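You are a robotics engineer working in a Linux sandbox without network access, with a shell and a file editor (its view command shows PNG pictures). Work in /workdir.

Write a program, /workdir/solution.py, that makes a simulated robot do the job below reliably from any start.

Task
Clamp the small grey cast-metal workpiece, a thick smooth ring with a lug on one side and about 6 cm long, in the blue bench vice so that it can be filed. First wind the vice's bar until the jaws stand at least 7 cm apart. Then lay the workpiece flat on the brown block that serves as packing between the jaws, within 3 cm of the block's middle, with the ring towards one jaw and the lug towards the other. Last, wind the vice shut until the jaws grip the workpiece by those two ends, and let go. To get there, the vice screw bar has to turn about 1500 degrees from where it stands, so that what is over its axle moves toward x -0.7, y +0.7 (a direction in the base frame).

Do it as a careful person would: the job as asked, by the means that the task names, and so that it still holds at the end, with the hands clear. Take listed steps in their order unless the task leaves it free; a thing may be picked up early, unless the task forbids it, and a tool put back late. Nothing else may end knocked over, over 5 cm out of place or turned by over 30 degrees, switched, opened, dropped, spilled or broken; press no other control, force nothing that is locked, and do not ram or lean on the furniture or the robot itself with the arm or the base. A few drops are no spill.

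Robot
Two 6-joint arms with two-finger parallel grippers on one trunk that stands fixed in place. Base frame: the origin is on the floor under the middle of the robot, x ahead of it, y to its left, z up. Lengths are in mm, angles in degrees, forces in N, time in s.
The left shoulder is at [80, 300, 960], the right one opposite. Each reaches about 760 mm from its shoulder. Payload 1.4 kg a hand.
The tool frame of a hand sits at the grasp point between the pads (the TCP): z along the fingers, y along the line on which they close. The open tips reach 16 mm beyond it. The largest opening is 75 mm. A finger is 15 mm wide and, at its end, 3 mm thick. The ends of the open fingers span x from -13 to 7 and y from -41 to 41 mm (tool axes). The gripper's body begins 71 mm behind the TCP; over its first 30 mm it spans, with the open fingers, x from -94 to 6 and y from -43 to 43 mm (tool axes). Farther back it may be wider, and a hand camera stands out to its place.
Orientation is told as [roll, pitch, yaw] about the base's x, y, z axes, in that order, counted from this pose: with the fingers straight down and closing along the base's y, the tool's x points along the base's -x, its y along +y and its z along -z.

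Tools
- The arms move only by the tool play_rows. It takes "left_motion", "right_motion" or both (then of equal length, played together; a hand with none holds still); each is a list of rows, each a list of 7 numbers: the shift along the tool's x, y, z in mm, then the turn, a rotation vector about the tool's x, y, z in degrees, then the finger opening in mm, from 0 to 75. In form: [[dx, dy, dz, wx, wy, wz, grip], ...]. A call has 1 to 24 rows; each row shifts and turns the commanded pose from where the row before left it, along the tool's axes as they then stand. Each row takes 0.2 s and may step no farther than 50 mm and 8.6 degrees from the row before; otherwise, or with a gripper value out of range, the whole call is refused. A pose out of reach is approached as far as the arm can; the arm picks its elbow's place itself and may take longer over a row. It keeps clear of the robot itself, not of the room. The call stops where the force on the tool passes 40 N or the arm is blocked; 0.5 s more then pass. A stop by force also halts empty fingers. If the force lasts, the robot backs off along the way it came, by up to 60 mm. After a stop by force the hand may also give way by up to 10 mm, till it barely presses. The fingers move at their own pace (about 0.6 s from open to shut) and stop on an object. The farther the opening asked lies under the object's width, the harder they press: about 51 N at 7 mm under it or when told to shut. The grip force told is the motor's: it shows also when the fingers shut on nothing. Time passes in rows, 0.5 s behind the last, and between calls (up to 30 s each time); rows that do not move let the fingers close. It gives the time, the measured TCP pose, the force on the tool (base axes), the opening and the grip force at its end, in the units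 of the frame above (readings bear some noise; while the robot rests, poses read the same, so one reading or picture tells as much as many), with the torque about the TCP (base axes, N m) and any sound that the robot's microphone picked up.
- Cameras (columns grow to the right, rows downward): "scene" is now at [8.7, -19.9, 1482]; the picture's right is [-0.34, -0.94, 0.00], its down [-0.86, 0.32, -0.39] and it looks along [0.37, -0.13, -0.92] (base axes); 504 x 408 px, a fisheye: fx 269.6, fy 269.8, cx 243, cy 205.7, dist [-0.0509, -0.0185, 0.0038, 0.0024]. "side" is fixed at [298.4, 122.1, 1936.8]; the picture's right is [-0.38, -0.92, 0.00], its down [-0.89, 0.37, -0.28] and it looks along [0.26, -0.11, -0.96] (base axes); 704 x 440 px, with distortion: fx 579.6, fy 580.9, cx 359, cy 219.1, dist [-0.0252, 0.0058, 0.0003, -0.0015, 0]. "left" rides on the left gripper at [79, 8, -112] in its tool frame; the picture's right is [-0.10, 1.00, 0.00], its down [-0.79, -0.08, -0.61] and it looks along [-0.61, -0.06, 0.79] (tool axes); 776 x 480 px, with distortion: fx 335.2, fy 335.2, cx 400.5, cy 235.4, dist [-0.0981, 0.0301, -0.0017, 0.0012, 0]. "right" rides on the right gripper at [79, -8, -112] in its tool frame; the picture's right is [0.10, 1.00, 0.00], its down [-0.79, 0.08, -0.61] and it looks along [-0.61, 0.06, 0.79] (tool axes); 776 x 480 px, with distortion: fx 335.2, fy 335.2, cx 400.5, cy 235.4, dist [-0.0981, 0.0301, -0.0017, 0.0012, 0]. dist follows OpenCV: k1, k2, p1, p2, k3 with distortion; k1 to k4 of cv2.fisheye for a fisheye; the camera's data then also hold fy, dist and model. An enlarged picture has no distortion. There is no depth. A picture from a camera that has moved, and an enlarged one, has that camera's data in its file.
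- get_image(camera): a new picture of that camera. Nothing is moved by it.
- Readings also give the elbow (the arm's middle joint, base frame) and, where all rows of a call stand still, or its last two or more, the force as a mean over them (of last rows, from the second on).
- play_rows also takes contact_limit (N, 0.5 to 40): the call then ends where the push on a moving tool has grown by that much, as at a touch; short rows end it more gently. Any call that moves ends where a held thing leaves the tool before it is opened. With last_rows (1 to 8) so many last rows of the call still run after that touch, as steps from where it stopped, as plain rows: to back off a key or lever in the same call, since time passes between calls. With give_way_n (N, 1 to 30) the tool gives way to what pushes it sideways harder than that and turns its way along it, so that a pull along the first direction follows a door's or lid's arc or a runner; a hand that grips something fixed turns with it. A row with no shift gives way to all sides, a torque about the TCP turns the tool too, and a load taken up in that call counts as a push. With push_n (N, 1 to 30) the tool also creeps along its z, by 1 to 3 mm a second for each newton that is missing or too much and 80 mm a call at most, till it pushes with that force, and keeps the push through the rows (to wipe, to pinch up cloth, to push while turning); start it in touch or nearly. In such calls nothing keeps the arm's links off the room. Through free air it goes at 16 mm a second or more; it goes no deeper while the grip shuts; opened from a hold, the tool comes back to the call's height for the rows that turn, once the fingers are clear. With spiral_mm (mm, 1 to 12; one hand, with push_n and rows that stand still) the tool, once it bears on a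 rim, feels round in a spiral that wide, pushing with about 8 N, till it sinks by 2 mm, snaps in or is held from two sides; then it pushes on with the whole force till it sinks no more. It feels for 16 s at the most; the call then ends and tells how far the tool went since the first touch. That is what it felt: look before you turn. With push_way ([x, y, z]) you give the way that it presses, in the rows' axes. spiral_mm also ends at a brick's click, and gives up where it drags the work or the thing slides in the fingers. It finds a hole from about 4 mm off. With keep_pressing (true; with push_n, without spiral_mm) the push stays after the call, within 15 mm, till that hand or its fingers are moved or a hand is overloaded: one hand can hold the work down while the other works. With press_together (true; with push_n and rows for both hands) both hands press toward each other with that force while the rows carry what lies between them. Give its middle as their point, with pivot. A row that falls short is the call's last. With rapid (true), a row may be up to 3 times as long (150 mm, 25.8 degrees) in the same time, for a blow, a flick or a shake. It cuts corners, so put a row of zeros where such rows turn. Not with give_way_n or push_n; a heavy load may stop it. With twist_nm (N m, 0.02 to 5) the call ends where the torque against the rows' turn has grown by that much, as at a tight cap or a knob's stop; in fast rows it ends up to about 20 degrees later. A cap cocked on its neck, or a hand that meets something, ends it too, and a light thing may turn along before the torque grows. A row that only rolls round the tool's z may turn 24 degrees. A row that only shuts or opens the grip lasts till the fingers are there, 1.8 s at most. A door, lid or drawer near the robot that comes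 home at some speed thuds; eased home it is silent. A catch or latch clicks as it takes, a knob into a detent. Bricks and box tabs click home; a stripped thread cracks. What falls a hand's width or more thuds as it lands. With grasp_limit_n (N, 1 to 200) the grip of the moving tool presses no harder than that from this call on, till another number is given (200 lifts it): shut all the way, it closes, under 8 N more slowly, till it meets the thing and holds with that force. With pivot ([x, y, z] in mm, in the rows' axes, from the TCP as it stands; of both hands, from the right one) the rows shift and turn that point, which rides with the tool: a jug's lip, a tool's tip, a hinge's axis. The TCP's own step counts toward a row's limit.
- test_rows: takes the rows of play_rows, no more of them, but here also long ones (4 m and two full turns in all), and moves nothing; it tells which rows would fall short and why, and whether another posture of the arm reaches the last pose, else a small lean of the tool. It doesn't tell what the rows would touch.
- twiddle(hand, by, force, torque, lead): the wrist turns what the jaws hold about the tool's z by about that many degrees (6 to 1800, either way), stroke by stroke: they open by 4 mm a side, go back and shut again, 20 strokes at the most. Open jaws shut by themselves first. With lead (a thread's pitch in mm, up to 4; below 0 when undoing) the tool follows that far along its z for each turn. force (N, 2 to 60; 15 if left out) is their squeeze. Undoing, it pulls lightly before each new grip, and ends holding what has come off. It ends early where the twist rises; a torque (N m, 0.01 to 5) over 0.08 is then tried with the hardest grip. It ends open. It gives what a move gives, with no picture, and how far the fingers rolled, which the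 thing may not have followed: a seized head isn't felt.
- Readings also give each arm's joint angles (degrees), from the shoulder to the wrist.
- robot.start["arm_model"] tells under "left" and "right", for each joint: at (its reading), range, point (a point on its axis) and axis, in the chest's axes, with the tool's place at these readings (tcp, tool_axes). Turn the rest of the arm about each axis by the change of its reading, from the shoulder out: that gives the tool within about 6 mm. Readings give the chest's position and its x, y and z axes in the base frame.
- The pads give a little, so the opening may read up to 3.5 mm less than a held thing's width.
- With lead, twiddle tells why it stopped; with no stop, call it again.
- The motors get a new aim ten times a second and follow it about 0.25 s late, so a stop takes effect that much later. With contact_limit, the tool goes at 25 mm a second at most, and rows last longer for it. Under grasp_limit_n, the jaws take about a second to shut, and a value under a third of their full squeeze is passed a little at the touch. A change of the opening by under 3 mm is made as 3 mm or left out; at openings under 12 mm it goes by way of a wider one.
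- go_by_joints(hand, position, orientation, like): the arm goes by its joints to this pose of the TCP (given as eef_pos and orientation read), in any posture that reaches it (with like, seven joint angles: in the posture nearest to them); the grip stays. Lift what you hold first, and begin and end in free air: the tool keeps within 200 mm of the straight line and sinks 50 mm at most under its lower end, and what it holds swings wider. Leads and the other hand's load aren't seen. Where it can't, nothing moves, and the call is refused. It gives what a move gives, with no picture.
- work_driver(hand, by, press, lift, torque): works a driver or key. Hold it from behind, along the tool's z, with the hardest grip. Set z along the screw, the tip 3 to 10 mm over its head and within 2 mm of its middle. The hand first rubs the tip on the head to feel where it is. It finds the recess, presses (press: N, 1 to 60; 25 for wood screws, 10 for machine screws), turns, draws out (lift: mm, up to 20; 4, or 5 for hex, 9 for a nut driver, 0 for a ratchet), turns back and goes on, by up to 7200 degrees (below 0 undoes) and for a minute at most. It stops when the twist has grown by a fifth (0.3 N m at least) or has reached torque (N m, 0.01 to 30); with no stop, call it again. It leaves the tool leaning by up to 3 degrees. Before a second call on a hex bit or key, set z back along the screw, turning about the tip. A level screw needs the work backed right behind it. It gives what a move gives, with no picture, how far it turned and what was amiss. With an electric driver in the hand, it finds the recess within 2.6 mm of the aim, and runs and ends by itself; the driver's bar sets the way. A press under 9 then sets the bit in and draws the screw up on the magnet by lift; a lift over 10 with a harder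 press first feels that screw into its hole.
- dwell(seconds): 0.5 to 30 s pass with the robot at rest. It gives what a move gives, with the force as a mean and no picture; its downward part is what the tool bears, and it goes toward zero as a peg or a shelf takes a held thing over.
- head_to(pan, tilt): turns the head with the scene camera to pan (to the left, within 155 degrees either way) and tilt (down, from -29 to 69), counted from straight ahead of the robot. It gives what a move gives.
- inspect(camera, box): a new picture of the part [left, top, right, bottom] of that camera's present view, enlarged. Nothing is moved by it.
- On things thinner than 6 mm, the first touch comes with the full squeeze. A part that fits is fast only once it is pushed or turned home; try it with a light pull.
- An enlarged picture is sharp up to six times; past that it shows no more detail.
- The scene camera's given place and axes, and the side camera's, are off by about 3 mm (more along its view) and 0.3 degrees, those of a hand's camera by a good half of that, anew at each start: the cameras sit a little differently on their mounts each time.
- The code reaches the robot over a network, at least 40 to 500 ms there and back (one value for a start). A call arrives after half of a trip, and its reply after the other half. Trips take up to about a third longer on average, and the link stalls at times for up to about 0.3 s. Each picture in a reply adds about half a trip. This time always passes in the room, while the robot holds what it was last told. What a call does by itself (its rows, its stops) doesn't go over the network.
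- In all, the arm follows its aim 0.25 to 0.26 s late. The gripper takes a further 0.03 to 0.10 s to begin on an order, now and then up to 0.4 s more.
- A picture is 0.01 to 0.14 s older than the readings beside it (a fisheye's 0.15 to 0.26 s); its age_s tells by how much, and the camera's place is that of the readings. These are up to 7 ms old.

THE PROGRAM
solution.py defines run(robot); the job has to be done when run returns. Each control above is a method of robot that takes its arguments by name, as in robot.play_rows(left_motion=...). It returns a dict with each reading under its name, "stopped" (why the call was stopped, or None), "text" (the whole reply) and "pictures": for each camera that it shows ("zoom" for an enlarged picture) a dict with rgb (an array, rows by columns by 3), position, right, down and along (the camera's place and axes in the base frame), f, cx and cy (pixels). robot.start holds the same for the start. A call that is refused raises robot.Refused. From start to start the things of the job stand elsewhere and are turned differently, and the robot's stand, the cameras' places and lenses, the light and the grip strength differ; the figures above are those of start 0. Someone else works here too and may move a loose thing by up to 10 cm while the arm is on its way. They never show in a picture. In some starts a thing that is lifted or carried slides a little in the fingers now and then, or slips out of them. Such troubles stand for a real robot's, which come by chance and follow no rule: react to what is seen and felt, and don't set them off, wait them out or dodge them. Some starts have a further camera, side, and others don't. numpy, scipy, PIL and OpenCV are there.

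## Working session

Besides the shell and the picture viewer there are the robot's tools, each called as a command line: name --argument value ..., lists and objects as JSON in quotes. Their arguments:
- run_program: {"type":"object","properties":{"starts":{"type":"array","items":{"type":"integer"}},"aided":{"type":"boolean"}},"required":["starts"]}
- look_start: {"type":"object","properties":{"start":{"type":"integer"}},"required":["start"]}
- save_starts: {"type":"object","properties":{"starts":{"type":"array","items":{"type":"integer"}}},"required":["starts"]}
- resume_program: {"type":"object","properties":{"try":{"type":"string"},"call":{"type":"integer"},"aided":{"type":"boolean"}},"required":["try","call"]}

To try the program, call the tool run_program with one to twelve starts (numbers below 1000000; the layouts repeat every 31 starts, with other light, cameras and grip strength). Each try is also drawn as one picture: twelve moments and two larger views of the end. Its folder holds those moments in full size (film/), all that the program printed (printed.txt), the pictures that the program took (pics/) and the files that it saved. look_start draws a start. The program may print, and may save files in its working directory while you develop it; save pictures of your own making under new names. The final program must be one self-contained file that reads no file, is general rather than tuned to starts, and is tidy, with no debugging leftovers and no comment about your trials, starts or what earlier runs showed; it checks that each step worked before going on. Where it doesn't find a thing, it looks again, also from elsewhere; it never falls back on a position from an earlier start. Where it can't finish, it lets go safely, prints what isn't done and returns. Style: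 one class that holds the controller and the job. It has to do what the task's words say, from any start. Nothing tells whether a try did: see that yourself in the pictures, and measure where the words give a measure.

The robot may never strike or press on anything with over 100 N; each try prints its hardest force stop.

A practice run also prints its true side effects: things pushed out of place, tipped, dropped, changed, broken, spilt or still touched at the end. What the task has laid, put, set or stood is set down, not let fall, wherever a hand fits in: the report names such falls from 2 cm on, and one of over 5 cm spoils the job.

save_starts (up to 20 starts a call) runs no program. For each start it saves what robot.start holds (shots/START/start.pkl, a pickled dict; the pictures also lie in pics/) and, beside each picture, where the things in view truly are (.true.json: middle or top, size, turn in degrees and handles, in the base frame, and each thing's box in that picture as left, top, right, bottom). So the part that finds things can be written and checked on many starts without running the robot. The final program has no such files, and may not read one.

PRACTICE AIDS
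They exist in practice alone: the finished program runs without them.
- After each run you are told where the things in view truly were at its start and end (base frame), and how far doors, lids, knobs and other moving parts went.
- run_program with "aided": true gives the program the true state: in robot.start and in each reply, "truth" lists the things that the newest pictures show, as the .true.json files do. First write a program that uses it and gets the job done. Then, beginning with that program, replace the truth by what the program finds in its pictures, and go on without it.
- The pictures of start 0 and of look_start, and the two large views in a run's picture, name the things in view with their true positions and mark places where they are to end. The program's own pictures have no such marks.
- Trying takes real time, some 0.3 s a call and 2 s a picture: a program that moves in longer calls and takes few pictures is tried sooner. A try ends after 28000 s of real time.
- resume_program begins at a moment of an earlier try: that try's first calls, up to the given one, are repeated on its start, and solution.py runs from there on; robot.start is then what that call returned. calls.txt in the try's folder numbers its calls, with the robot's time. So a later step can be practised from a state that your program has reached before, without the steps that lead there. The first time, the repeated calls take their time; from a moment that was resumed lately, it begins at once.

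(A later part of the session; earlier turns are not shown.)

run_program --starts '[0,3,7,8,9,10,11,12]' --aided true

```text
start 0: the program ran to its end; ended at 215 s after 134 calls; force stops 0; side effects: none; picture: runs/016_start0/film.png
truly, at the start (base frame, mm): vice screw bar middle [562.0, -32.0, 914.0], turned to 3000.0 degrees (shut 0.0, open 200.0); cast alloy bracket middle [704.0, 238.0, 877.0], turned 139.0 degrees; sanding block middle [631.0, 37.0, 945.0], turned -45.0 degrees; front wheel axle middle [439.0, 310.0, 878.0], turned 45.0 degrees; greasy drive sprocket middle [481.0, 354.0, 873.0], turned -45.0 degrees; axle nut middle [504.0, 245.0, 878.0], turned 45.0 degrees; kitchen scale tare button middle [622.0, 431.0, 887.0], slid to -0.0 (shut 0.0, open 2.0); vice jaw middle [615.0, 21.0, 938.0], slid to 50.0 (shut 0.0, open 80.0); kitchen scale middle [643.0, 530.0, 877.0], turned -45.0 degrees; round engine cover middle [466.0, 697.0, 877.0], turned -25.0 degrees
truly, at the end (base frame, mm): vice screw bar middle [556.0, -38.0, 914.0], turned to 3533.3 degrees (shut 0.0, open 200.0); cast alloy bracket middle [629.0, 34.0, 969.0], turned 45.0 degrees; sanding block middle [624.0, 31.0, 945.0], turned -44.0 degrees; front wheel axle middle [439.0, 310.0, 878.0], turned 45.0 degrees; greasy drive sprocket middle [481.0, 354.0, 873.0], turned -45.0 degrees; axle nut middle [504.0, 245.0, 878.0], turned 45.0 degrees; kitchen scale tare button middle [622.0, 431.0, 887.0], slid to -0.0 (shut 0.0, open 2.0); round engine cover middle [466.0, 697.0, 877.0], turned -25.0 degrees
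truly, parts that move: vice screw bar turns from 0 (shut) to 200 (open) degrees: 3000 at the start, 3000 to 4491.4 on the way, 3533.3 at the end; kitchen scale tare button slides from 0 (shut) to 2 (open) mm: -0 at the start, -0 to -0 on the way, -0 at the end; vice jaw slides from 0 (shut) to 80 (open) mm: 50 at the start, 50 to 74.9 on the way, 58.9 at the end; bench grinder switch turns from -7 (shut) to 7 (open) degrees: -7 at the start, -7 to -7 on the way, -7 at the end; bench grinder wheels turns from 0 (shut) to 180 (open) degrees: 0 at the start, 0 to 0 on the way, 0 at the end
The workpiece is clamped in the vice.

start 3: the program ran to its end; ended at 200 s after 130 calls; force stops 0; side effects: none; picture: runs/016_start3/film.png
truly, at the start (base frame, mm): vice screw bar middle [425.0, -120.0, 914.0], turned to 3000.0 degrees (shut 0.0, open 200.0); cast alloy bracket middle [612.0, -1.0, 877.0], turned 167.0 degrees; sanding block middle [522.0, -120.0, 945.0], turned -90.0 degrees; front wheel axle middle [580.0, 209.0, 878.0], turned 0.0 degrees; vice jaw middle [500.0, -120.0, 938.0], slid to 50.0 (shut 0.0, open 80.0); axle nut middle [580.0, 117.0, 878.0], turned 0.0 degrees; greasy drive sprocket middle [640.0, 210.0, 873.0], turned -90.0 degrees; kitchen scale tare button middle [794.0, 165.0, 887.0], slid to -0.0 (shut 0.0, open 2.0); red sorting tray middle [770.0, -520.0, 978.0], turned -90.0 degrees
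truly, at the end (base frame, mm): vice screw bar middle [416.0, -120.0, 914.0], turned to 3548.3 degrees (shut 0.0, open 200.0); cast alloy bracket middle [518.0, -121.0, 969.0], turned 178.0 degrees; sanding block middle [512.0, -120.0, 945.0], turned -90.0 degrees; vice jaw middle [490.0, -120.0, 938.0], slid to 59.1 (shut 0.0, open 80.0); front wheel axle middle [580.0, 209.0, 878.0], turned 0.0 degrees; axle nut middle [580.0, 117.0, 878.0], turned 0.0 degrees; greasy drive sprocket middle [640.0, 210.0, 873.0], turned -90.0 degrees
truly, parts that move: vice screw bar turns from 0 (shut) to 200 (open) degrees: 3000 at the start, 3000 to 4494.2 on the way, 3548.3 at the end; vice jaw slides from 0 (shut) to 80 (open) mm: 50 at the start, 50 to 74.9 on the way, 59.1 at the end; kitchen scale tare button slides from 0 (shut) to 2 (open) mm: -0 at the start, -0 to -0 on the way, -0 at the end; bench grinder switch turns from -7 (shut) to 7 (open) degrees: -7 at the start, -7 to -7 on the way, -7 at the end
The workpiece is clamped in the vice.

start 7: the program ran to its end; ended at 213 s after 131 calls; force stops 0; side effects: none; picture: runs/016_start7/film.png
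truly, at the start (base frame, mm): vice screw bar middle [562.0, -32.0, 914.0], turned to 3000.0 degrees (shut 0.0, open 200.0); cast alloy bracket middle [700.0, 226.0, 877.0], turned -124.0 degrees; sanding block middle [631.0, 37.0, 945.0], turned -45.0 degrees; front wheel axle middle [439.0, 310.0, 878.0], turned 45.0 degrees; greasy drive sprocket middle [481.0, 354.0, 873.0], turned -45.0 degrees; axle nut middle [504.0, 245.0, 878.0], turned 45.0 degrees; kitchen scale tare button middle [622.0, 431.0, 887.0], slid to -0.0 (shut 0.0, open 2.0); vice jaw middle [615.0, 21.0, 938.0], slid to 50.0 (shut 0.0, open 80.0); kitchen scale middle [643.0, 530.0, 877.0], turned -45.0 degrees; round engine cover middle [466.0, 697.0, 877.0], turned -25.0 degrees
truly, at the end (base frame, mm): vice screw bar middle [556.0, -38.0, 914.0], turned to 3553.3 degrees (shut 0.0, open 200.0); cast alloy bracket middle [613.0, 49.0, 969.0], turned -138.0 degrees; sanding block middle [624.0, 30.0, 945.0], turned -45.0 degrees; front wheel axle middle [439.0, 310.0, 878.0], turned 45.0 degrees; greasy drive sprocket middle [481.0, 354.0, 873.0], turned -45.0 degrees; axle nut middle [504.0, 245.0, 878.0], turned 45.0 degrees; kitchen scale tare button middle [622.0, 431.0, 887.0], slid to -0.0 (shut 0.0, open 2.0); round engine cover middle [466.0, 697.0, 877.0], turned -25.0 degrees
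truly, parts that move: vice screw bar turns from 0 (shut) to 200 (open) degrees: 3000 at the start, 3000 to 4488.9 on the way, 3553.3 at the end; kitchen scale tare button slides from 0 (shut) to 2 (open) mm: -0 at the start, -0 to -0 on the way, -0 at the end; vice jaw slides from 0 (shut) to 80 (open) mm: 50 at the start, 50 to 74.8 on the way, 59.2 at the end; bench grinder switch turns from -7 (shut) to 7 (open) degrees: -7 at the start, -7 to -7 on the way, -7 at the end; bench grinder wheels turns from 0 (shut) to 180 (open) degrees: 0 at the start, 0 to 0 on the way, 0 at the end
The workpiece is clamped in the vice.

start 8: the program ran to its end; ended at 193 s after 126 calls; force stops 0; side effects: none; picture: runs/016_start8/film.png
truly, at the start (base frame, mm): vice screw bar middle [475.0, -70.0, 914.0], turned to 3000.0 degrees (shut 0.0, open 200.0); cast alloy bracket middle [703.0, 119.0, 877.0], turned 89.0 degrees; sanding block middle [572.0, -70.0, 945.0], turned -90.0 degrees; front wheel axle middle [630.0, 259.0, 878.0], turned 0.0 degrees; axle nut middle [630.0, 167.0, 878.0], turned 0.0 degrees; vice jaw middle [550.0, -70.0, 938.0], slid to 50.0 (shut 0.0, open 80.0); greasy drive sprocket middle [690.0, 260.0, 873.0], turned -90.0 degrees
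truly, at the end (base frame, mm): vice screw bar middle [466.0, -70.0, 914.0], turned to 3532.4 degrees (shut 0.0, open 200.0); cast alloy bracket middle [569.0, -71.0, 969.0], turned 0.0 degrees; sanding block middle [563.0, -70.0, 945.0], turned -90.0 degrees; vice jaw middle [541.0, -70.0, 938.0], slid to 58.9 (shut 0.0, open 80.0); front wheel axle middle [630.0, 259.0, 878.0], turned 0.0 degrees; axle nut middle [630.0, 167.0, 878.0], turned 0.0 degrees
truly, parts that move: vice screw bar turns from 0 (shut) to 200 (open) degrees: 3000 at the start, 3000 to 4492.1 on the way, 3532.4 at the end; vice jaw slides from 0 (shut) to 80 (open) mm: 50 at the start, 50 to 74.9 on the way, 58.9 at the end; kitchen scale tare button slides from 0 (shut) to 2 (open) mm: -0 at the start, -0 to -0 on the way, -0 at the end; bench grinder switch turns from -7 (shut) to 7 (open) degrees: -7 at the start, -7 to -7 on the way, -7 at the end
The workpiece is clamped in the vice.

start 9: the program ran to its end; ended at 363 s after 252 calls; force stops 0; side effects: none; picture: runs/016_start9/film.png
truly, at the start (base frame, mm): vice screw bar middle [475.0, -70.0, 914.0], turned to 3000.0 degrees (shut 0.0, open 200.0); cast alloy bracket middle [659.0, 79.0, 877.0], turned 33.0 degrees; sanding block middle [572.0, -70.0, 945.0], turned -90.0 degrees; front wheel axle middle [630.0, 259.0, 878.0], turned 0.0 degrees; axle nut middle [630.0, 167.0, 878.0], turned 0.0 degrees; vice jaw middle [550.0, -70.0, 938.0], slid to 50.0 (shut 0.0, open 80.0); greasy drive sprocket middle [690.0, 260.0, 873.0], turned -90.0 degrees
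truly, at the end (base frame, mm): vice screw bar middle [466.0, -70.0, 914.0], turned to 3532.2 degrees (shut 0.0, open 200.0); cast alloy bracket middle [569.0, -70.0, 969.0], turned 0.0 degrees; sanding block middle [567.0, -77.0, 945.0], turned -94.0 degrees; vice jaw middle [541.0, -70.0, 938.0], slid to 58.9 (shut 0.0, open 80.0); front wheel axle middle [630.0, 259.0, 878.0], turned 0.0 degrees; axle nut middle [630.0, 167.0, 878.0], turned 0.0 degrees
truly, parts that move: vice screw bar turns from 0 (shut) to 200 (open) degrees: 3000 at the start, 3000 to 4488.5 on the way, 3532.2 at the end; vice jaw slides from 0 (shut) to 80 (open) mm: 50 at the start, 50 to 74.8 on the way, 58.9 at the end; kitchen scale tare button slides from 0 (shut) to 2 (open) mm: -0 at the start, -0 to -0 on the way, -0 at the end; bench grinder switch turns from -7 (shut) to 7 (open) degrees: -7 at the start, -7 to -7 on the way, -7 at the end
Trouble while laying the workpiece on the block: the workpiece did not go down onto its place
Trouble while laying the workpiece on the block: the workpiece did not go down onto its place
The workpiece is clamped in the vice.

start 10: the program ran to its end; ended at 304 s after 194 calls; force stops 0; side effects: none; picture: runs/016_start10/film.png
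truly, at the start (base frame, mm): vice screw bar middle [475.0, -120.0, 914.0], turned to 3000.0 degrees (shut 0.0, open 200.0); cast alloy bracket middle [648.0, 72.0, 877.0], turned 7.0 degrees; sanding block middle [572.0, -120.0, 945.0], turned -90.0 degrees; vice jaw middle [550.0, -120.0, 938.0], slid to 50.0 (shut 0.0, open 80.0); front wheel axle middle [630.0, 209.0, 878.0], turned 0.0 degrees; axle nut middle [630.0, 117.0, 878.0], turned 0.0 degrees; greasy drive sprocket middle [690.0, 210.0, 873.0], turned -90.0 degrees
truly, at the end (base frame, mm): vice screw bar middle [466.0, -120.0, 914.0], turned to 3554.8 degrees (shut 0.0, open 200.0); cast alloy bracket middle [568.0, -116.0, 969.0], turned -7.0 degrees; sanding block middle [563.0, -117.0, 945.0], turned -88.0 degrees; vice jaw middle [540.0, -120.0, 938.0], slid to 59.2 (shut 0.0, open 80.0); front wheel axle middle [630.0, 209.0, 878.0], turned 0.0 degrees
truly, parts that move: vice screw bar turns from 0 (shut) to 200 (open) degrees: 3000 at the start, 3000 to 4492.5 on the way, 3554.8 at the end; vice jaw slides from 0 (shut) to 80 (open) mm: 50 at the start, 50 to 74.9 on the way, 59.2 at the end; kitchen scale tare button slides from 0 (shut) to 2 (open) mm: -0 at the start, -0 to -0 on the way, -0 at the end; bench grinder switch turns from -7 (shut) to 7 (open) degrees: -7 at the start, -7 to -7 on the way, -7 at the end
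Trouble while laying the workpiece on the block: the fingers did not get round the ring
The workpiece is clamped in the vice.

start 11: the program ran to its end; ended at 243 s after 130 calls; force stops 0; side effects: none; picture: runs/016_start11/film.png
truly, at the start (base frame, mm): vice screw bar middle [475.0, -70.0, 914.0], turned to 3000.0 degrees (shut 0.0, open 200.0); cast alloy bracket middle [670.0, 81.0, 877.0], turned -158.0 degrees; sanding block middle [572.0, -70.0, 945.0], turned -90.0 degrees; front wheel axle middle [630.0, 259.0, 878.0], turned 0.0 degrees; axle nut middle [630.0, 167.0, 878.0], turned 0.0 degrees; vice jaw middle [550.0, -70.0, 938.0], slid to 50.0 (shut 0.0, open 80.0); greasy drive sprocket middle [690.0, 260.0, 873.0], turned -90.0 degrees
truly, at the end (base frame, mm): vice screw bar middle [466.0, -70.0, 914.0], turned to 3532.5 degrees (shut 0.0, open 200.0); cast alloy bracket middle [568.0, -72.0, 969.0], turned -180.0 degrees; sanding block middle [563.0, -70.0, 945.0], turned -90.0 degrees; vice jaw middle [541.0, -70.0, 938.0], slid to 58.9 (shut 0.0, open 80.0); front wheel axle middle [630.0, 259.0, 878.0], turned 0.0 degrees; axle nut middle [630.0, 167.0, 878.0], turned 0.0 degrees
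truly, parts that move: vice screw bar turns from 0 (shut) to 200 (open) degrees: 3000 at the start, 3000 to 4494 on the way, 3532.5 at the end; vice jaw slides from 0 (shut) to 80 (open) mm: 50 at the start, 50 to 74.9 on the way, 58.9 at the end; kitchen scale tare button slides from 0 (shut) to 2 (open) mm: -0 at the start, -0 to -0 on the way, -0 at the end; bench grinder switch turns from -7 (shut) to 7 (open) degrees: -7 at the start, -7 to -7 on the way, -7 at the end
The workpiece is clamped in the vice.

start 12: the program ran to its end; ended at 321 s after 204 calls; force stops 0; side effects: none; picture: runs/016_start12/film.png
truly, at the start (base frame, mm): vice screw bar middle [425.0, -170.0, 914.0], turned to 3000.0 degrees (shut 0.0, open 200.0); cast alloy bracket middle [614.0, -27.0, 877.0], turned 26.0 degrees; sanding block middle [522.0, -170.0, 945.0], turned -90.0 degrees; vice jaw middle [500.0, -170.0, 938.0], slid to 50.0 (shut 0.0, open 80.0); front wheel axle middle [580.0, 159.0, 878.0], turned 0.0 degrees; greasy drive sprocket middle [640.0, 160.0, 873.0], turned -90.0 degrees; axle nut middle [580.0, 67.0, 878.0], turned 0.0 degrees; kitchen scale tare button middle [794.0, 115.0, 887.0], slid to -0.0 (shut 0.0, open 2.0)
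truly, at the end (base frame, mm): vice screw bar middle [416.0, -170.0, 914.0], turned to 3531.8 degrees (shut 0.0, open 200.0); cast alloy bracket middle [519.0, -172.0, 969.0], turned 0.0 degrees; sanding block middle [513.0, -178.0, 945.0], turned -90.0 degrees; vice jaw middle [491.0, -170.0, 938.0], slid to 58.9 (shut 0.0, open 80.0); front wheel axle middle [580.0, 159.0, 878.0], turned 0.0 degrees; axle nut middle [580.0, 67.0, 878.0], turned 0.0 degrees
truly, parts that move: vice screw bar turns from 0 (shut) to 200 (open) degrees: 3000 at the start, 3000 to 4490.9 on the way, 3531.8 at the end; vice jaw slides from 0 (shut) to 80 (open) mm: 50 at the start, 50 to 74.8 on the way, 58.9 at the end; kitchen scale tare button slides from 0 (shut) to 2 (open) mm: -0 at the start, -0 to -0 on the way, -0 at the end; bench grinder switch turns from -7 (shut) to 7 (open) degrees: -7 at the start, -7 to -7 on the way, -7 at the end
Trouble while laying the workpiece on the block: the workpiece did not go down onto its place
Trouble while laying the workpiece on the block: the workpiece did not go down onto its place
The workpiece is clamped in the vice.
```

```bash
cd /workdir/runs && for s in 9 12 10; do echo "=== $s"; grep -v "push_bar\|sight_vice\|hand fit" 016_start$s/trace.txt | cut -c1-190; done
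```

```text
=== 9
#10 t=12 find_vice: [594. , -65.5, 864.8, 0. , 0. , 0.1], 52.1, 30.0
#10 t=12 plan_crank: left, [ 9.3, -3.4, -1.7], [ 3.4, 9.4, -0. ]
#16 t=21 approach: [-0.2, -1.2, 1.4, -0.4, -0.2, 0.2], push, [ 2.4, -0.8, -1.3], true, [ 68.4, 154.4, 0. , -147. , 18. , 0. ]
#41 t=65 measure_vice: 76.7, 79.5, [4488.5, 74.8]
#42 t=65 find_workpiece: [ 70.5, 154.3, -0. , -147.2, 0. ], true, [ 68.6, 154.4, 0. , -147. , 18. , 0. ]
#43 t=65 plan_move: 25, l [ 70.5 154.3 -0. ] az3 t51 l4, l [-28.4 0. 92. ] az-30 t51 l9, 180.0
   track: ring 1.00 lug 0.96 [ 0.7 -0.6 -1.6  0.  -0.   0. ]
#45 t=71 sight_workpiece: [ 71.3, 153.8, -1.1, -147.2, 0. ], true, [ 68.6, 154.4, 0. , -147. , 18. , 0. ], [-0.6, 0.6, 0.5, -0.6, -2.7, -2.3, -4. , 2.4, -2.1]
#51 t=78 approach: [ 0.8, -1. , -3.1, -0.1, -0.2, -0.1], push, [-1.7, 0.3, 1. ], true, [ 68.6, 154.4, 0. , -147. , 18. , 0. ]
#53 t=81 pick_up: 32.9, [ 73.2, 150.8, 33.1, -147.3, 2. ], true, [ 70.7, 151.3, 33. , -148. , 20. , 2. ]
#56 t=86 approach: [ 0.6, -0.6, -2.4, 0.5, 0.3, -0.3], push, [ 0.9, -0.9, -0.4], true, [-29.8, 2.8, 135. , 179. , 23. , 4. ]
#59 t=90 approach: [-1. , -0. , -2. , 0.1, 0.2, -0.3], push, [ 1.3, -0.9, -0.8], true, [-29.8, 1.8, 97. , 179. , 19. , 0. ]
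#61 t=93 put_down: [-29.4, -0. , 92. , 179.7, 0. ], true, [-29.8, 1.8, 92. , 179. , 18. , 0. ]
#63 t=96 find_workpiece: [-28. , 1.8, 92. , 21. , 0. ], true, [-29.8, 1.8, 92. , 179. , 18. , 0. ]
#64 t=96 plan_move: 17, r [-28. 1.8 92. ] az21 t38 l4, r [-48.4 0. 92. ] az0 t38 l4, 0.0
   track: ring 0.84 lug 0.15 [-0.6  0.8  0.5 -0.   0.   0.1]
#66 t=102 sight_workpiece: [-28.6, 2.4, 92.5, 21.1, 0. ], true, [-29.8, 1.8, 92. , 179. , 18. , 0. ], [ 0.3, -0.2, 0.3, 0.1, -1.1, -0.1, -3.9, -1.4, -2.8]
#69 t=107 approach: [-1.1, 1.1, -1. , -0. , -0. , 0.2], push, [ 0.9, 0.3, -1.8], true, [-29.8, 1.8, 92. , 179. , 18. , 0. ]
#71 t=110 pick_up: 32.5, [-31.2, 1. , 130.7, 20.9, 3.5], true, [-33.8, 1. , 126. , 180. , 22. , 3. ]
#75 t=114 approach: [-1. , 0.6, 0.1, -0.1, -0.2, -0.1], push, [-0.6, -0.2, 1.5], true, [-52.5, -0.7, 129. , 158. , 23. , 4. ]
#78 t=118 approach: [11.3, 4.5, 18.7, 1.7, -3.9, -0.3], push, [ 2.1, 0.3, -7.5], true, [-38.7, 4.9, 107. , 156. , 37. , 17. ]
Trouble while laying the workpiece on the block: the workpiece did not go down onto its place
#84 t=123 approach: [0.5, 0.1, 0.6, 0.2, 0.1, 0.3], push, [ 0.9, 0.3, -0.6], true, [-31.8, -0.3, 128. , 178. , 37. , 16. ]
#87 t=126 approach: [ 0.9, -0.1, 4.3, 0.2, -0.5, -0.1], push, [ 0.8, 0.2, -1.6], true, [-28.8, -0.5, 89. , 177. , 41. , 20. ]
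#89 t=130 put_down: [-27.1, 1.7, 92. , 21. , 0. ], true, [-31.9, -1. , 92. , 174. , 18. , 0. ]
#91 t=133 measure_vice: 76.5, 79.5, [4488.5, 74.8]
#92 t=133 find_workpiece: [-29.9, -1.3, 92. , 13.2, 0. ], true, [-31.9, -1. , 92. , 174. , 18. , 0. ]
#93 t=133 plan_move: 18, r [-29.9 -1.3 92. ] az13 t38 l4, r [-48.2 0. 92. ] az0 t38 l4, 0.0
   track: ring 0.79 lug 0.25 [-0.7  0.6  0.5 -0.   0.  -0. ]
#95 t=139 sight_workpiece: [-30.6, -0.7, 92.5, 13.2, 0. ], true, [-31.9, -1. , 92. , 174. , 18. , 0. ], [ 0.3, -0.2, 0.3, 0.1, -1.2, -0. , -3.7, -0.9, -3. ]
#99 t=144 approach: [ 0.4, -0.6, -1.2, -0.1, 0.1, 0.1], push, [ 0.2, 0.1, -1. ], true, [-31.9, -1. , 92. , 174. , 18. , 0. ]
#101 t=148 pick_up: 32.9, [-34.9, -2.8, 127.6, 13.2, 3.4], true, [-35.9, -5. , 124. , 174. , 22. , 4. ]
#104 t=150 approach: [-0.5, -0.9, -1.7, -0.2, 0.3, 0.1], push, [-0.8, -0.4, 1.7], true, [-51.4, -3.3, 128. , 161. , 23. , 4. ]
#107 t=154 approach: [12.3, 3.8, -2.4, 0.4, -2. , -0.5], push, [-0.3, 0.1, -3.4], true, [-35.5, 4.3, 92. , 158. , 19. , 1. ]
#109 t=158 put_down: [-35.6, 3.9, 92. , -0.5, 0. ], true, [-38.6, -0.9, 92. , 157. , 18. , 0. ]
#111 t=160 find_workpiece: [-37.4, -1.5, 92. , 155.5, 0. ], true, [-38.6, -0.9, 92. , 157. , 18. , 0. ]
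#112 t=160 plan_move: 19, r [-37.4 -1.5 92. ] az6 t38 l4, r [-28.2 0. 92. ] az30 t38 l4, 180.0
   track: ring 0.77 lug 0.40 [-0.8  0.4  0.5 -0.   0.  -0. ]
#114 t=166 sight_workpiece: [-38.2, -1.1, 92.5, 155.5, 0. ], true, [-38.6, -0.9, 92. , 157. , 18. , 0. ], [ 0.2, -0.2, 0.3, 0.1, -1.3, -0.1, -3.8, -0.3, -2.9]
#117 t=171 approach: [-0.1, -0.7, 1. , -0.1, -0.2, -0.1], push, [ 1. , 0.5, -2.4], true, [-38.6, -0.9, 92. , 157. , 18. , 0. ]
#119 t=175 pick_up: 32.9, [-39. , -3.9, 129.7, 155.5, 3.8], true, [-40.7, -4.1, 128. , 156. , 22. , 4. ]
#123 t=178 approach: [ 1.4, 0.1, 2.2, 0.1, -0.6, 0.1], push, [ 1. , 1. , -0.9], true, [-28.8, -2. , 133. , 180. , 25. , 5. ]
#126 t=181 approach: [-1. , -0.7, -0.9, -0. , 0.1, -0.1], push, [ 0.1, 0.3, -0.9], true, [-28.8, -2. , 93. , 180. , 18. , 0. ]
#128 t=186 put_down: [-29.2, -0.7, 92. , 179.9, 0. ], true, [-28.8, -1. , 92. , 180. , 18. , 0. ]
#130 t=188 find_workpiece: [-27.6, -1.6, 92. , 22.6, 0. ], true, [-28.8, -1. , 92. , 180. , 18. , 0. ]
#131 t=188 plan_move: 18, r [-27.6 -1.6 92. ] az23 t38 l4, r [-48.2 0. 92. ] az0 t38 l4, 0.0
   track: ring 0.84 lug 0.30 [-0.5  1.2  0.6 -0.  -0.   0.2]
#133 t=194 sight_workpiece: [-28.1, -0.4, 92.5, 22.8, 0. ], true, [-28.8, -1. , 92. , 180. , 18. , 0. ], [ 0.3, -0.3, 0.4, 0. , -1. , -0.1, -3.8, -0.6, -2.9]
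#139 t=201 approach: [ 2.6, 0.4, -2.4, 0.3, -0.1, -0. ], push, [-1.4, -0.6, 0.9], true, [-27.8, -1. , 92. , 180. , 18. , 0. ]
#141 t=205 pick_up: 32.9, [-35.1, -6.1, 131. , 22.5, 3. ], true, [-35.8, -6.2, 129. , 179. , 21. , 3. ]
#146 t=209 approach: [ 0.4, 0.4, 3.9, 0.3, -0.5, -0.1], push, [ 0.3, -0.2, -0.1], true, [-49.6, -0.9, 135. , 157. , 23. , 5. ]
#149 t=213 approach: [ 7.6, 4.5, 25.8, 1.8, -4.4, -0.1], push, [ 3. , 0.4, -8.6], true, [-39.7, 3.8, 121. , 155. , 22. , 4. ]
Trouble while laying the workpiece on the block: the workpiece did not go down onto its place
#154 t=217 approach: [ 0.7, -1. , 1. , -0.1, -0. , 0.2], push, [ 0.6, 0.7, -0.7], true, [-29.8, -3.3, 135. , 178. , 23. , 4. ]
#157 t=220 approach: [ 0.2, -0.3, 2.9, 0.1, -0.3, 0.1], push, [ 0.6, 0.4, -1.1], true, [-26.8, -2.3, 93. , 178. , 28. , 8. ]
#159 t=224 put_down: [-27.3, -1.9, 92. , 22.9, 0. ], true, [-27.8, -3.7, 92. , 176. , 18. , 0. ]
#161 t=227 measure_vice: 76.5, 79.5, [4488.5, 74.8]
#162 t=227 find_workpiece: [ -26.7, -3.7, 92. , -164.2, 0. ], true, [-27.8, -3.7, 92. , 176. , 18. , 0. ]
#163 t=227 plan_move: 18, r [-26.7 -3.7 92. ] az16 t45 l4, r [-28.2 0. 92. ] az0 t45 l4, 180.0
   track: ring 0.88 lug 0.35 [-0.9  1.   0.6 -0.   0.   0.1]
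#165 t=233 sight_workpiece: [ -27.6, -2.8, 92.5, -164.1, 0. ], true, [-27.8, -3.7, 92. , 176. , 18. , 0. ], [ 0.3, -0.3, 0.3, 0.1, -1.1, -0.2, -4. , -0.3, -2.6]
#171 t=240 approach: [ 0.4, 1. , -1.6, -0.1, 0.2, 0.1], push, [ 0.6, 0.6, -0.4], true, [-25.9, -3. , 92. , 174. , 18. , 0. ]
#173 t=243 pick_up: 32.9, [ -33.3, -5. , 129.8, -164.2, 3.5], true, [-31.9, -7. , 126. , 174. , 22. , 3. ]
#177 t=246 approach: [ 0.1, 1.1, -1.6, 0.1, 0.3, 0.1], push, [ 0.9, 0. , -0.7], true, [-28.5, -0.6, 130. , 159. , 23. , 5. ]
#180 t=250 approach: [ 0.2, -1.2, -1.9, -0. , -0. , -0.3], push, [ 0.7, 0.3, -1.3], true, [-26.5, 0.3, 92. , 158. , 19. , 1. ]
#182 t=254 put_down: [-28. , -1.2, 92. , 179.7, 0. ], true, [-27.5, 0.4, 92. , 159. , 18. , 0. ]
#184 t=257 find_workpiece: [-26.1, -0.4, 92. , 158.8, 0. ], true, [-27.5, 0.4, 92. , 159. , 18. , 0. ]
#185 t=257 plan_move: 19, r [-26.1 -0.4 92. ] az-11 t45 l4, r [-28.2 0. 92. ] az10 t45 l4, 180.0
   track: ring 0.89 lug 0.45 [-0.9  0.2  0.6  0.   0.  -0. ]
#187 t=263 sight_workpiece: [-27. , -0.2, 92.6, 158.8, 0. ], true, [-27.5, 0.4, 92. , 159. , 18. , 0. ], [ 0.1, -0.1, 0.3, 0.2, -1.5, -0.1, -4.1, 0.5, -2.9]
#190 t=268 approach: [-0.3, -0.7, -1.4, -0.2, 0.2, 0. ], push, [ 1.1, 0.2, -1.8], true, [-27.5, 0.4, 92. , 159. , 18. , 0. ]
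#192 t=271 pick_up: 32.9, [-32.2, -2. , 126.6, 158.9, 3.1], true, [-32.5, -3.6, 125. , 159. , 22. , 3. ]
#196 t=274 approach: [ 0.2, -0.2, -0.3, 0.1, -0.2, 0.1], push, [-0.9, -0.1, 1.7], true, [-30.8, -2. , 132. , 180. , 24. , 5. ]
#199 t=277 approach: [ 0.1, 0.8, 0.2, 0.1, -0.1, 0.2], push, [ 0.2, -0. , -0.4], true, [-27.8, -1. , 95. , 180. , 19. , 1. ]
#201 t=281 put_down: [ -28.1, 0.8, 92. , -179.8, 0. ], true, [-27.8, -0. , 92. , 180. , 18. , 0. ]
#203 t=284 find_workpiece: [-26.1, -0.3, 92. , 180. , 0. ], true, [-27.8, -0. , 92. , 180. , 18. , 0. ]
#209 t=294 approach: [-0.6, -1.1, -2.4, 0.5, 0.1, 0.1], push, [-0.3, -0. , 0.3], true, [-27.8, -0. , 92. , 180. , 18. , 0. ]
#235 t=337 measure_vice: 60.5, 22.5, [3532.9, 58.9]
#241 t=345 approach: [-0. , -1.8, -0.7, 0.1, 0. , -0.1], push, [ 1.1, -0.3, -0.2], true, [-19.9, -0. , 92. , 180. , 18. , 0. ]
#252 t=363 measure_vice: 60.5, 22.5, [3532.2, 58.9]
The workpiece is clamped in the vice.
=== 12
#10 t=14 find_vice: [ 543.1, -163.8, 869.6, 0. , 0. , -0.1], 52.0, 30.0
#10 t=14 plan_crank: left, [ 9.3, -3.4, -1.7], [ 3.4, 9.4, -0. ]
#16 t=23 approach: [ 0.9, 0.9, -1.1, -0.3, -0.1, 0.3], push, [ 0.1, -0. , -0.9], true, [ 74. , 147.4, 0. , -154. , 18. , 0. ]
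#40 t=68 measure_vice: 76.7, 81.0, [4490.9, 74.8]
#41 t=68 find_workpiece: [ 75.8, 147.5, -0. , -154.3, 0. ], true, [ 74.1, 147.4, 0. , -154. , 18. , 0. ]
#42 t=68 plan_move: 22, r [ 75.8 147.5 -0. ] az6 t45 l4, r [-28.4 0. 92. ] az-20 t38 l4, 180.0
   track: ring 1.00 lug 1.00 [ 0.4 -0.3  0.5  0.   0.1  0.3]
#44 t=75 sight_workpiece: [ 76.1, 147.2, 0.4, -154. , 0. ], true, [ 74.1, 147.4, 0. , -154. , 18. , 0. ], [ 0.9, -0.1, -0. , 0.2, -0.3, -5.4, -0.4, 0.3, 0.3]
#50 t=83 approach: [-1.5, 0.5, -2.3, -0.2, 0.5, 0.1], push, [ 0.5, 0. , -0.5], true, [ 74.1, 147.4, 0. , -154. , 18. , 0. ]
#52 t=86 pick_up: 33.0, [ 78.8, 148.6, 34.1, -154. , 3. ], true, [ 75.1, 146.4, 32. , -154. , 21. , 3. ]
#56 t=93 approach: [-0.3, -0.4, 1.2, 0. , 0.1, -0.1], push, [ 0.8, -0.4, -0.2], true, [-32.8, -1. , 136. , 180. , 22. , 5. ]
#59 t=96 approach: [-1.5, -0.4, -1.9, -0.3, 0.4, 0.1], push, [ 0.6, -0.1, -0.9], true, [-30.8, -1. , 91. , 180. , 26. , 7. ]
#61 t=101 put_down: [ -29.9, -0.5, 92. , -179.9, 0. ], true, [-31.8, -0.2, 92. , 179. , 18. , 0. ]
#63 t=103 find_workpiece: [-30.4, -1.2, 92. , 11.7, 0. ], true, [-31.8, -0.2, 92. , 179. , 18. , 0. ]
#64 t=103 plan_move: 16, r [-30.4 -1.2 92. ] az12 t30 l4, r [-48.4 0. 92. ] az0 t30 l4, 0.0
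   track: ring 0.82 lug 0.35 [-0.7  0.9  0.3  0.   0.   0. ]
#66 t=109 sight_workpiece: [-31.1, -0.4, 92.3, 11.7, 0. ], true, [-31.8, -0.2, 92. , 179. , 18. , 0. ], [ 0.4, -0.7, -0. , 0.1, -0.3, -5.2, -5.2, 6.2, -0.8]
#69 t=114 approach: [0.2, 0.8, 0.3, 0.1, 0.1, 0.1], push, [ 1.1, 0.2, -2.3], true, [-31.8, -0.2, 92. , 179. , 18. , 0. ]
#71 t=117 pick_up: 33.0, [-36. , -1. , 132. , 11.7, 4.8], true, [-37.8, -1.2, 129. , 179. , 23. , 5. ]
#74 t=120 approach: [-1.6, -0.1, 1.8, 0.2, -0. , 0. ], push, [ 0.5, -0.3, 0.6], true, [-53.1, -1.2, 132. , 167. , 25. , 6. ]
#77 t=124 approach: [15.6, 6.1, -0.4, 0.5, -2.5, -0.1], push, [ 0.2, 0.1, -4.4], true, [-33. , 5.1, 91. , 169. , 29. , 10. ]
Trouble while laying the workpiece on the block: the workpiece did not go down onto its place
#82 t=129 approach: [-0.7, -0.1, 2.5, 0. , -0.1, 0.2], push, [ 1.1, 0.3, -1.3], true, [ -34.8, -2.8, 135. , -179. , 26. , 7. ]
#85 t=132 approach: [-0.6, -0.4, 0.9, -0. , -0.2, 0.1], push, [ 0.4, 0. , -0.5], true, [-31.8, -3. , 90. , 180. , 32. , 12. ]
#87 t=136 put_down: [-31. , -1.6, 92. , 11.8, 0. ], true, [-33.8, -3.2, 92. , 179. , 18. , 0. ]
#89 t=138 measure_vice: 77.0, 81.0, [4490.9, 74.8]
#90 t=138 find_workpiece: [-32.5, -3.3, 92. , 35.7, 0. ], true, [-33.8, -3.2, 92. , 179. , 18. , 0. ]
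#91 t=138 plan_move: 18, r [-32.5 -3.3 92. ] az36 t30 l4, r [-48.5 0. 92. ] az0 t30 l4, 0.0
   track: ring 0.83 lug 0.42 [-1.   1.2  0.5 -0.   0.   0. ]
#93 t=145 sight_workpiece: [-33.5, -2.3, 92.5, 35.7, 0. ], true, [-33.8, -3.2, 92. , 179. , 18. , 0. ], [ 0.3, -0.8, 0. , -0.1, -0.1, -5.1, -7. , 6.8, -1. ]
#97 t=151 approach: [ 0.5, 0.1, -0.5, 0.1, -0.2, 0. ], push, [ 1.1, 0.3, -2.1], true, [-33.8, -3.2, 92. , 179. , 18. , 0. ]
#99 t=154 pick_up: 33.0, [-36.6, -4. , 132.8, 35.6, 4.7], true, [-36.8, -3.2, 128. , 179. , 24. , 5. ]
#102 t=157 approach: [-1.5, -0.5, -0.2, 0.1, 0.3, 0. ], push, [-0. , -0.4, 1.6], true, [-51.9, -1. , 130. , 143. , 23. , 5. ]
#105 t=162 approach: [ 6.1, 1.6, -3.2, -0. , -0.5, -0.1], push, [ 0.6, -0.2, -4.7], true, [-42. , 2.8, 92. , 142. , 18. , 0. ]
#107 t=166 put_down: [-42.3, 1.6, 92. , -0.1, 0. ], true, [-43. , -5.2, 92. , 142. , 18. , 0. ]
#109 t=168 find_workpiece: [-42.3, -6.2, 92. , -49. , 0. ], true, [-43. , -5.2, 92. , 142. , 18. , 0. ]
#110 t=168 plan_move: 29, r [-42.3 -6.2 92. ] az-29 t30 l4, r [-48.5 0. 92. ] az20 t30 l4, 0.0
   track: ring 0.83 lug 0.32 [-0.3 -0.5 -0.1  0.  -0.  -0.1]
#112 t=174 sight_workpiece: [-42.6, -6.6, 91.9, -49.1, 0. ], true, [-43. , -5.2, 92. , 142. , 18. , 0. ], [ 0.2, -0.6, 0. , 0. , -0.6, -4.9, -7.4, 7. , -1.7]
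#117 t=181 approach: [ 0.1, -0.4, 1.3, 0.1, -0.2, 0.2], push, [ 0.3, -0.3, -2. ], true, [-43. , -5.2, 92. , 142. , 18. , 0. ]
#119 t=184 pick_up: 32.8, [-46.3, -6.2, 128.7, -49.2, 4.6], true, [-46. , -6.2, 127. , 142. , 23. , 5. ]
#122 t=187 approach: [-0.3, -0. , 1.6, 0.1, -0.2, 0.1], push, [ 0.2, -0.1, 0.9], true, [ -52. , -1.1, 132. , -169. , 24. , 6. ]
#125 t=192 approach: [16.4, 3.4, 0.5, 0.8, -2.7, -0.3], push, [ 0. , -0.1, -4.5], true, [ -33. , 2.7, 90. , -170. , 37. , 17. ]
Trouble while laying the workpiece on the block: the workpiece did not go down onto its place
#129 t=197 approach: [-0.6, 0.1, -0.1, -0.2, 0.3, -0.1], push, [ 0.3, -0.3, -0.2], true, [-47. , -6.2, 129. , 142. , 37. , 17. ]
#132 t=200 approach: [ 0.9, 0.1, 3.5, 0.1, -0.5, -0.1], push, [ 0.8, -0.3, -2.9], true, [-42.1, -4.3, 91. , 141. , 40. , 20. ]
#134 t=204 put_down: [-41.3, -6. , 92. , -49.2, 0. ], true, [-42.4, -3.7, 92. , 138. , 18. , 0. ]
#136 t=207 measure_vice: 76.8, 81.0, [4490.9, 74.8]
#137 t=207 find_workpiece: [-40.7, -5.1, 92. , 135.7, 0. ], true, [-42.4, -3.7, 92. , 138. , 18. , 0. ]
#138 t=207 plan_move: 20, r [-40.7 -5.1 92. ] az-14 t30 l4, r [-28.4 0. 92. ] az30 t30 l4, 180.0
   track: ring 0.89 lug 0.30 [-0.1  0.2 -0.  -0.  -0.  -0.3]
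#140 t=214 sight_workpiece: [-40.8, -4.9, 92. , 135.5, 0. ], true, [-42.4, -3.7, 92. , 138. , 18. , 0. ], [ 0.1, -0.6, -0.1, 0.1, -0.5, -5.2, -7.2, 8.7, -1.2]
#143 t=219 approach: [ 0.3, 0.7, 1.5, 0.1, -0.5, -0. ], push, [ 0.8, -0.1, -2.1], true, [-42.4, -3.7, 92. , 138. , 18. , 0. ]
#145 t=222 pick_up: 32.5, [-44.5, -5.2, 129.9, 135.4, 4.5], true, [-46.3, -4.6, 127. , 139. , 23. , 4. ]
#148 t=226 approach: [-0.9, 0.3, -0.4, -0.3, 0. , 0.1], push, [ 0.4, 0.3, -0.2], true, [ -33.9, -1.5, 130. , -177. , 23. , 5. ]
#151 t=229 approach: [ 0.2, -0.4, -0.6, -0.1, -0.1, 0.2], push, [ 0.3, 0.1, -0.8], true, [ -28.9, -1.5, 92. , -177. , 18. , 0. ]
#153 t=233 put_down: [ -28.2, -0.4, 92. , -179.8, 0. ], true, [ -28.9, -1.5, 92. , -177. , 18. , 0. ]
#155 t=236 find_workpiece: [ -27.9, -2.2, 92. , -173.9, 0. ], true, [ -28.9, -1.5, 92. , -177. , 18. , 0. ]
#161 t=246 approach: [ 0.2, 0.7, -1.4, 0.2, -0. , -0.1], push, [-0.3, 0.5, -0.5], true, [ -28.9, -1.5, 92. , -177. , 18. , 0. ]
#185 t=290 measure_vice: 60.8, 22.5, [3532.7, 58.9]
#193 t=301 approach: [ 0.2, 0.1, -2.7, 0.2, 0.1, -0.1], push, [0.4, 0.1, 0. ], true, [-19.9, -2. , 92. , 180. , 18. , 0. ]
#204 t=320 measure_vice: 60.9, 22.5, [3531.8, 58.9]
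The workpiece is clamped in the vice.
=== 10
#10 t=13 find_vice: [ 599.7, -115. , 867.1, 0. , 0. , -0. ], 52.2, 30.0
#10 t=13 plan_crank: left, [ 9.3, -3.4, -1.7], [ 3.4, 9.4, -0. ]
#16 t=22 approach: [ 0.3, 1.4, -1.1, 0.4, 0.3, 0. ], push, [ 1.3, -0.3, -0.4], true, [ 58.9, 193.2, 0. , -173. , 18. , 0. ]
#41 t=66 measure_vice: 77.0, 82.5, [4492.5, 74.9]
#42 t=66 find_workpiece: [ 61.3, 193.8, -0. , -172.2, 0. ], true, [ 59.1, 193.2, 0. , -173. , 18. , 0. ]
#43 t=66 plan_move: 27, r [ 61.3 193.8 -0. ] az8 t69 l4, r [-28.5 0. 92. ] az0 t57 l9, 180.0
   track: ring 0.87 lug 0.64 [ 2.1 -3.2  0.2  0.1 -0.6 -0.3]
#45 t=73 sight_workpiece: [ 62.7, 191.2, 0. , -172.5, 0. ], true, [ 59.1, 193.2, 0. , -173. , 18. , 0. ], [-0.7, 1. , 0.3, -0.7, -1.5, -1.8, 2.6, -0.4, -2.1]
#48 t=78 approach: [ 0.2, 0. , 0. , 0.1, 0. , -0.1], push, [ 1.8, 0.4, -1.7], true, [ 59.1, 193.2, 0. , -173. , 18. , 0. ]
#50 t=81 pick_up: 32.3, [ 63.9, 193.5, 31.3, -172.4, 2.4], true, [ 60. , 197.4, 27. , -172. , 21. , 2. ]
#55 t=88 approach: [-0.4, 1.5, 2.3, 0.4, -0.3, 0.3], push, [ 0.9, -0.2, -0.4], true, [ -39.9, 8.2, 138. , -179. , 27. , 7. ]
#58 t=92 approach: [ 1.7, 0.8, -3.5, -0.2, 0. , -0.2], push, [ 0.2, -0.2, -0.4], true, [ -34.9, 9.2, 91. , -179. , 31. , 13. ]
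#60 t=96 put_down: [-26.8, 0.7, 92. , 179.8, 0. ], true, [ -33.9, 9.2, 92. , -179. , 18. , 0. ]
#62 t=98 find_workpiece: [-32.5, 9.2, 92. , -43.1, 0. ], true, [ -33.9, 9.2, 92. , -179. , 18. , 0. ]
#63 t=98 plan_move: 49, r [-32.5 9.2 92. ] az-23 t45 l4, r [-48.5 -14. 92. ] az10 t38 l9, 350.0
   track: ring 0.80 lug 0.49 [-0.6 -1.6  0.3  0.   0.  -0.8]
#65 t=104 sight_workpiece: [-33. , 7.7, 92.3, -43.9, 0. ], true, [ -33.9, 9.2, 92. , -179. , 18. , 0. ], [-0.2, 0.7, -1.1, 1.9, -1. , -1.1, 1. , -1.7, -3.4]
#68 t=108 approach: [-0.6, 2.3, 9.1, 0.7, -1.1, -0. ], push, [ 1. , -0.1, -1.7], true, [ -33.9, 9.2, 92. , -179. , 18. , 0. ]
Trouble while laying the workpiece on the block: the fingers did not get round the ring
#71 t=114 measure_vice: 76.9, 82.5, [4492.5, 74.9]
#83 t=139 find_workpiece: [-32.7, 9.9, 92. , 157.4, 0. ], true, [ -33.9, 9.2, 92. , -179. , 18. , 0. ]
#84 t=139 plan_move: 18, r [-32.7 9.9 92. ] az-3 t38 l4, r [-28.5 0. 92. ] az20 t38 l4, 180.0
   track: ring 0.75 lug 0.40 [-0.7 -0.5  0.7 -0.  -0.   0.2]
#86 t=144 sight_workpiece: [-33.4, 9.4, 92.6, 157.6, 0. ], true, [ -33.9, 9.2, 92. , -179. , 18. , 0. ], [-0.1, 0.5, -1. , 2.3, -0.6, -0.6, 1.1, 0.1, -1.7]
#92 t=152 approach: [ 0.6, -0.7, -2.5, 0.2, -0. , 0. ], push, [-1.4, -0.5, 0.2], true, [-33.9, 10. , 92. , 180. , 18. , 0. ]
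#94 t=155 pick_up: 32.7, [-36.1, 8.2, 133.4, 157.6, 4.2], true, [ -37.9, 10.3, 127. , -178. , 23. , 4. ]
#97 t=157 approach: [-0.4, -0.3, -0.4, -0. , 0.1, -0. ], push, [-1.1, -0.4, 2.1], true, [ -31.7, 0.1, 130. , -156. , 23. , 4. ]
#100 t=161 approach: [ 0.1, -0.4, -2.6, -0.2, 0.2, 0. ], push, [ 0.2, -0.2, -0.7], true, [ -28.7, 1.1, 92. , -156. , 18. , 0. ]
#102 t=165 put_down: [ -28.3, -0.5, 92. , -180. , 0. ], true, [ -28.8, 1.2, 92. , -155. , 18. , 0. ]
#104 t=167 find_workpiece: [ -26.7, 1.4, 92. , -154.9, 0. ], true, [ -28.8, 1.2, 92. , -155. , 18. , 0. ]
#105 t=167 plan_move: 18, r [-26.7 1.4 92. ] az15 t45 l4, r [-28.5 0. 92. ] az-10 t45 l4, 180.0
   track: ring 0.84 lug 0.50 [-0.1  0.8 -0.  -0.   0.  -0.1]
#107 t=173 sight_workpiece: [ -26.8, 2.1, 92. , -155. , 0. ], true, [ -28.8, 1.2, 92. , -155. , 18. , 0. ], [-0.1, 0.5, -0.9, 2.3, -0.6, -0.5, 1.1, -0.1, -2.2]
#112 t=180 approach: [ 0.1, -0.1, 0.3, -0.2, 0.1, 0. ], push, [ 0.9, 0.3, -1.4], true, [ -27.7, 1.1, 92. , -156. , 18. , 0. ]
#114 t=183 pick_up: 32.7, [ -29.8, 1.7, 129.7, -155. , 3.7], true, [ -32.8, 1.2, 125. , -155. , 22. , 4. ]
#117 t=185 approach: [-0.6, -0.5, -0.5, -0.3, 0.2, 0.1], push, [ 0.5, -0.3, -0.5], true, [-32.9, 1. , 130. , 180. , 24. , 5. ]
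#120 t=189 approach: [-0.6, 0.7, 0. , -0.1, 0.1, 0.1], push, [ 1.4, -0. , -1.6], true, [-30.9, 3. , 93. , 180. , 19. , 0. ]
#122 t=193 put_down: [ -29.1, 0.7, 92. , -179.9, 0. ], true, [ -30.9, 4.2, 92. , -179. , 18. , 0. ]
#124 t=195 find_workpiece: [ -29.1, 3.4, 92. , -168.8, 0. ], true, [ -30.9, 4.2, 92. , -179. , 18. , 0. ]
#125 t=195 plan_move: 18, r [-29.1 3.4 92. ] az21 t38 l4, r [-28.5 0. 92. ] az10 t38 l4, 180.0
   track: ring 0.88 lug 0.45 [-1.   0.9  0.4 -0.   0.  -0. ]
#127 t=201 sight_workpiece: [ -30.1, 4.2, 92.4, -168.8, 0. ], true, [ -30.9, 4.2, 92. , -179. , 18. , 0. ], [-0.1, 0.5, -0.9, 2.2, -0.5, -0.4, 1.5, -0.2, -1.6]
#133 t=208 approach: [-0.5, 0.1, -2.9, -0.2, 0.3, 0.1], push, [ 0.1, 0. , -0.5], true, [ -30.9, 4.2, 92. , -179. , 18. , 0. ]
#135 t=211 pick_up: 32.7, [ -32.5, 4. , 130.1, -168.9, 3.9], true, [ -34.9, 4.2, 125. , -179. , 22. , 4. ]
#138 t=214 approach: [-0.5, -0.3, 1.2, 0.1, 0.2, -0. ], push, [-0.7, -0.5, 1.8], true, [-32. , 0.3, 132. , 170. , 24. , 5. ]
#141 t=217 approach: [ 0.1, 0.1, -0. , -0. , -0. , -0.2], push, [ 0.6, 0.1, -0.7], true, [-30. , 2.3, 94. , 170. , 18. , 0. ]
#143 t=221 put_down: [-28.4, 0.1, 92. , 179.8, 0. ], true, [-30. , 2.3, 92. , 170. , 18. , 0. ]
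#145 t=223 find_workpiece: [ -28.3, 2.2, 92. , -171.1, 0. ], true, [-30. , 2.3, 92. , 170. , 18. , 0. ]
#151 t=234 approach: [-0.2, -0.7, 1. , -0. , -0.1, -0.2], push, [ 0.1, -0. , -0.1], true, [-30. , 2.3, 92. , 170. , 18. , 0. ]
#176 t=276 measure_vice: 61.1, 45.0, [3554.8, 59.2]
#182 t=284 approach: [-0.5, -0.2, -1. , 0.2, 0.1, 0.1], push, [ 1.3, -0.5, -0.4], true, [-21.3, 2.8, 91. , 173. , 20. , 1. ]
#194 t=303 measure_vice: 61.2, 45.0, [3554.8, 59.2]
The workpiece is clamped in the vice.
```

```bash
cd /workdir/dev && cat off.py | head -50; cat > t_yaw.py <<'EOF'
from off import *
import sys
tiles=[]
for run,n in [('016_start9',63),('016_start12',63),('016_start10',62),('016_start12',109),('016_start10',124),('016_start9',203)]:
    L=pickle.load(open(f'/workdir/runs/{run}/log.pkl','rb'))
    e=[x for x in L if x['n']==n][0]
    rgb=e['reply']['pictures']['zoom']['rgb']
    h,w=rgb.shape[:2]
    print(run,n,rgb.shape,e['kwargs'])
    tiles.append(cv2.resize(rgb[h//4:3*h//4,w//4:3*w//4],(480,480),interpolation=cv2.INTER_CUBIC))
im=np.vstack([np.hstack(tiles[:3]),np.hstack(tiles[3:])])
cv2.imwrite('/workdir/v/yaw.png',im[...,::-1])
EOF
export OMP_NUM_THREADS=1; python3 t_yaw.py
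```

```text
import sys,time;sys.path.insert(0,'/workdir/dev')
exec(open('/workdir/dev/core.py').read()+open('/workdir/dev/job.py').read())
from vis import truth,vice_T,mont,pickle
from types import SimpleNamespace
def wp_T(tr):
    t=[t for t in tr if t['name']=='cast alloy bracket'][0]
    return flat_pose(*t['centre'][:2],t['foot_top_z'][0],t['yaw']+180)@shift((-10,0,0))
def offline(s):
    j=ViceJob(SimpleNamespace(start=pickle.load(open(f'/workdir/shots/{s}/start.pkl','rb'))))
    j.vice=vice_T(truth(s));j.gap=50.;j.bar=30.
    for h in HANDS: j.aim[h]=PARKED.copy()
    return j
016_start9 63 (504, 504, 3) {'camera': 'scene', 'box': [233, 171, 322, 260]}
016_start12 63 (504, 504, 3) {'camera': 'scene', 'box': [233, 166, 325, 258]}
016_start10 62 (504, 504, 3) {'camera': 'scene', 'box': [233, 169, 322, 258]}
016_start12 109 (504, 504, 3) {'camera': 'scene', 'box': [233, 166, 325, 258]}
016_start10 124 (504, 504, 3) {'camera': 'scene', 'box': [233, 169, 322, 258]}
016_start9 203 (504, 504, 3) {'camera': 'scene', 'box': [233, 171, 322, 260]}
```

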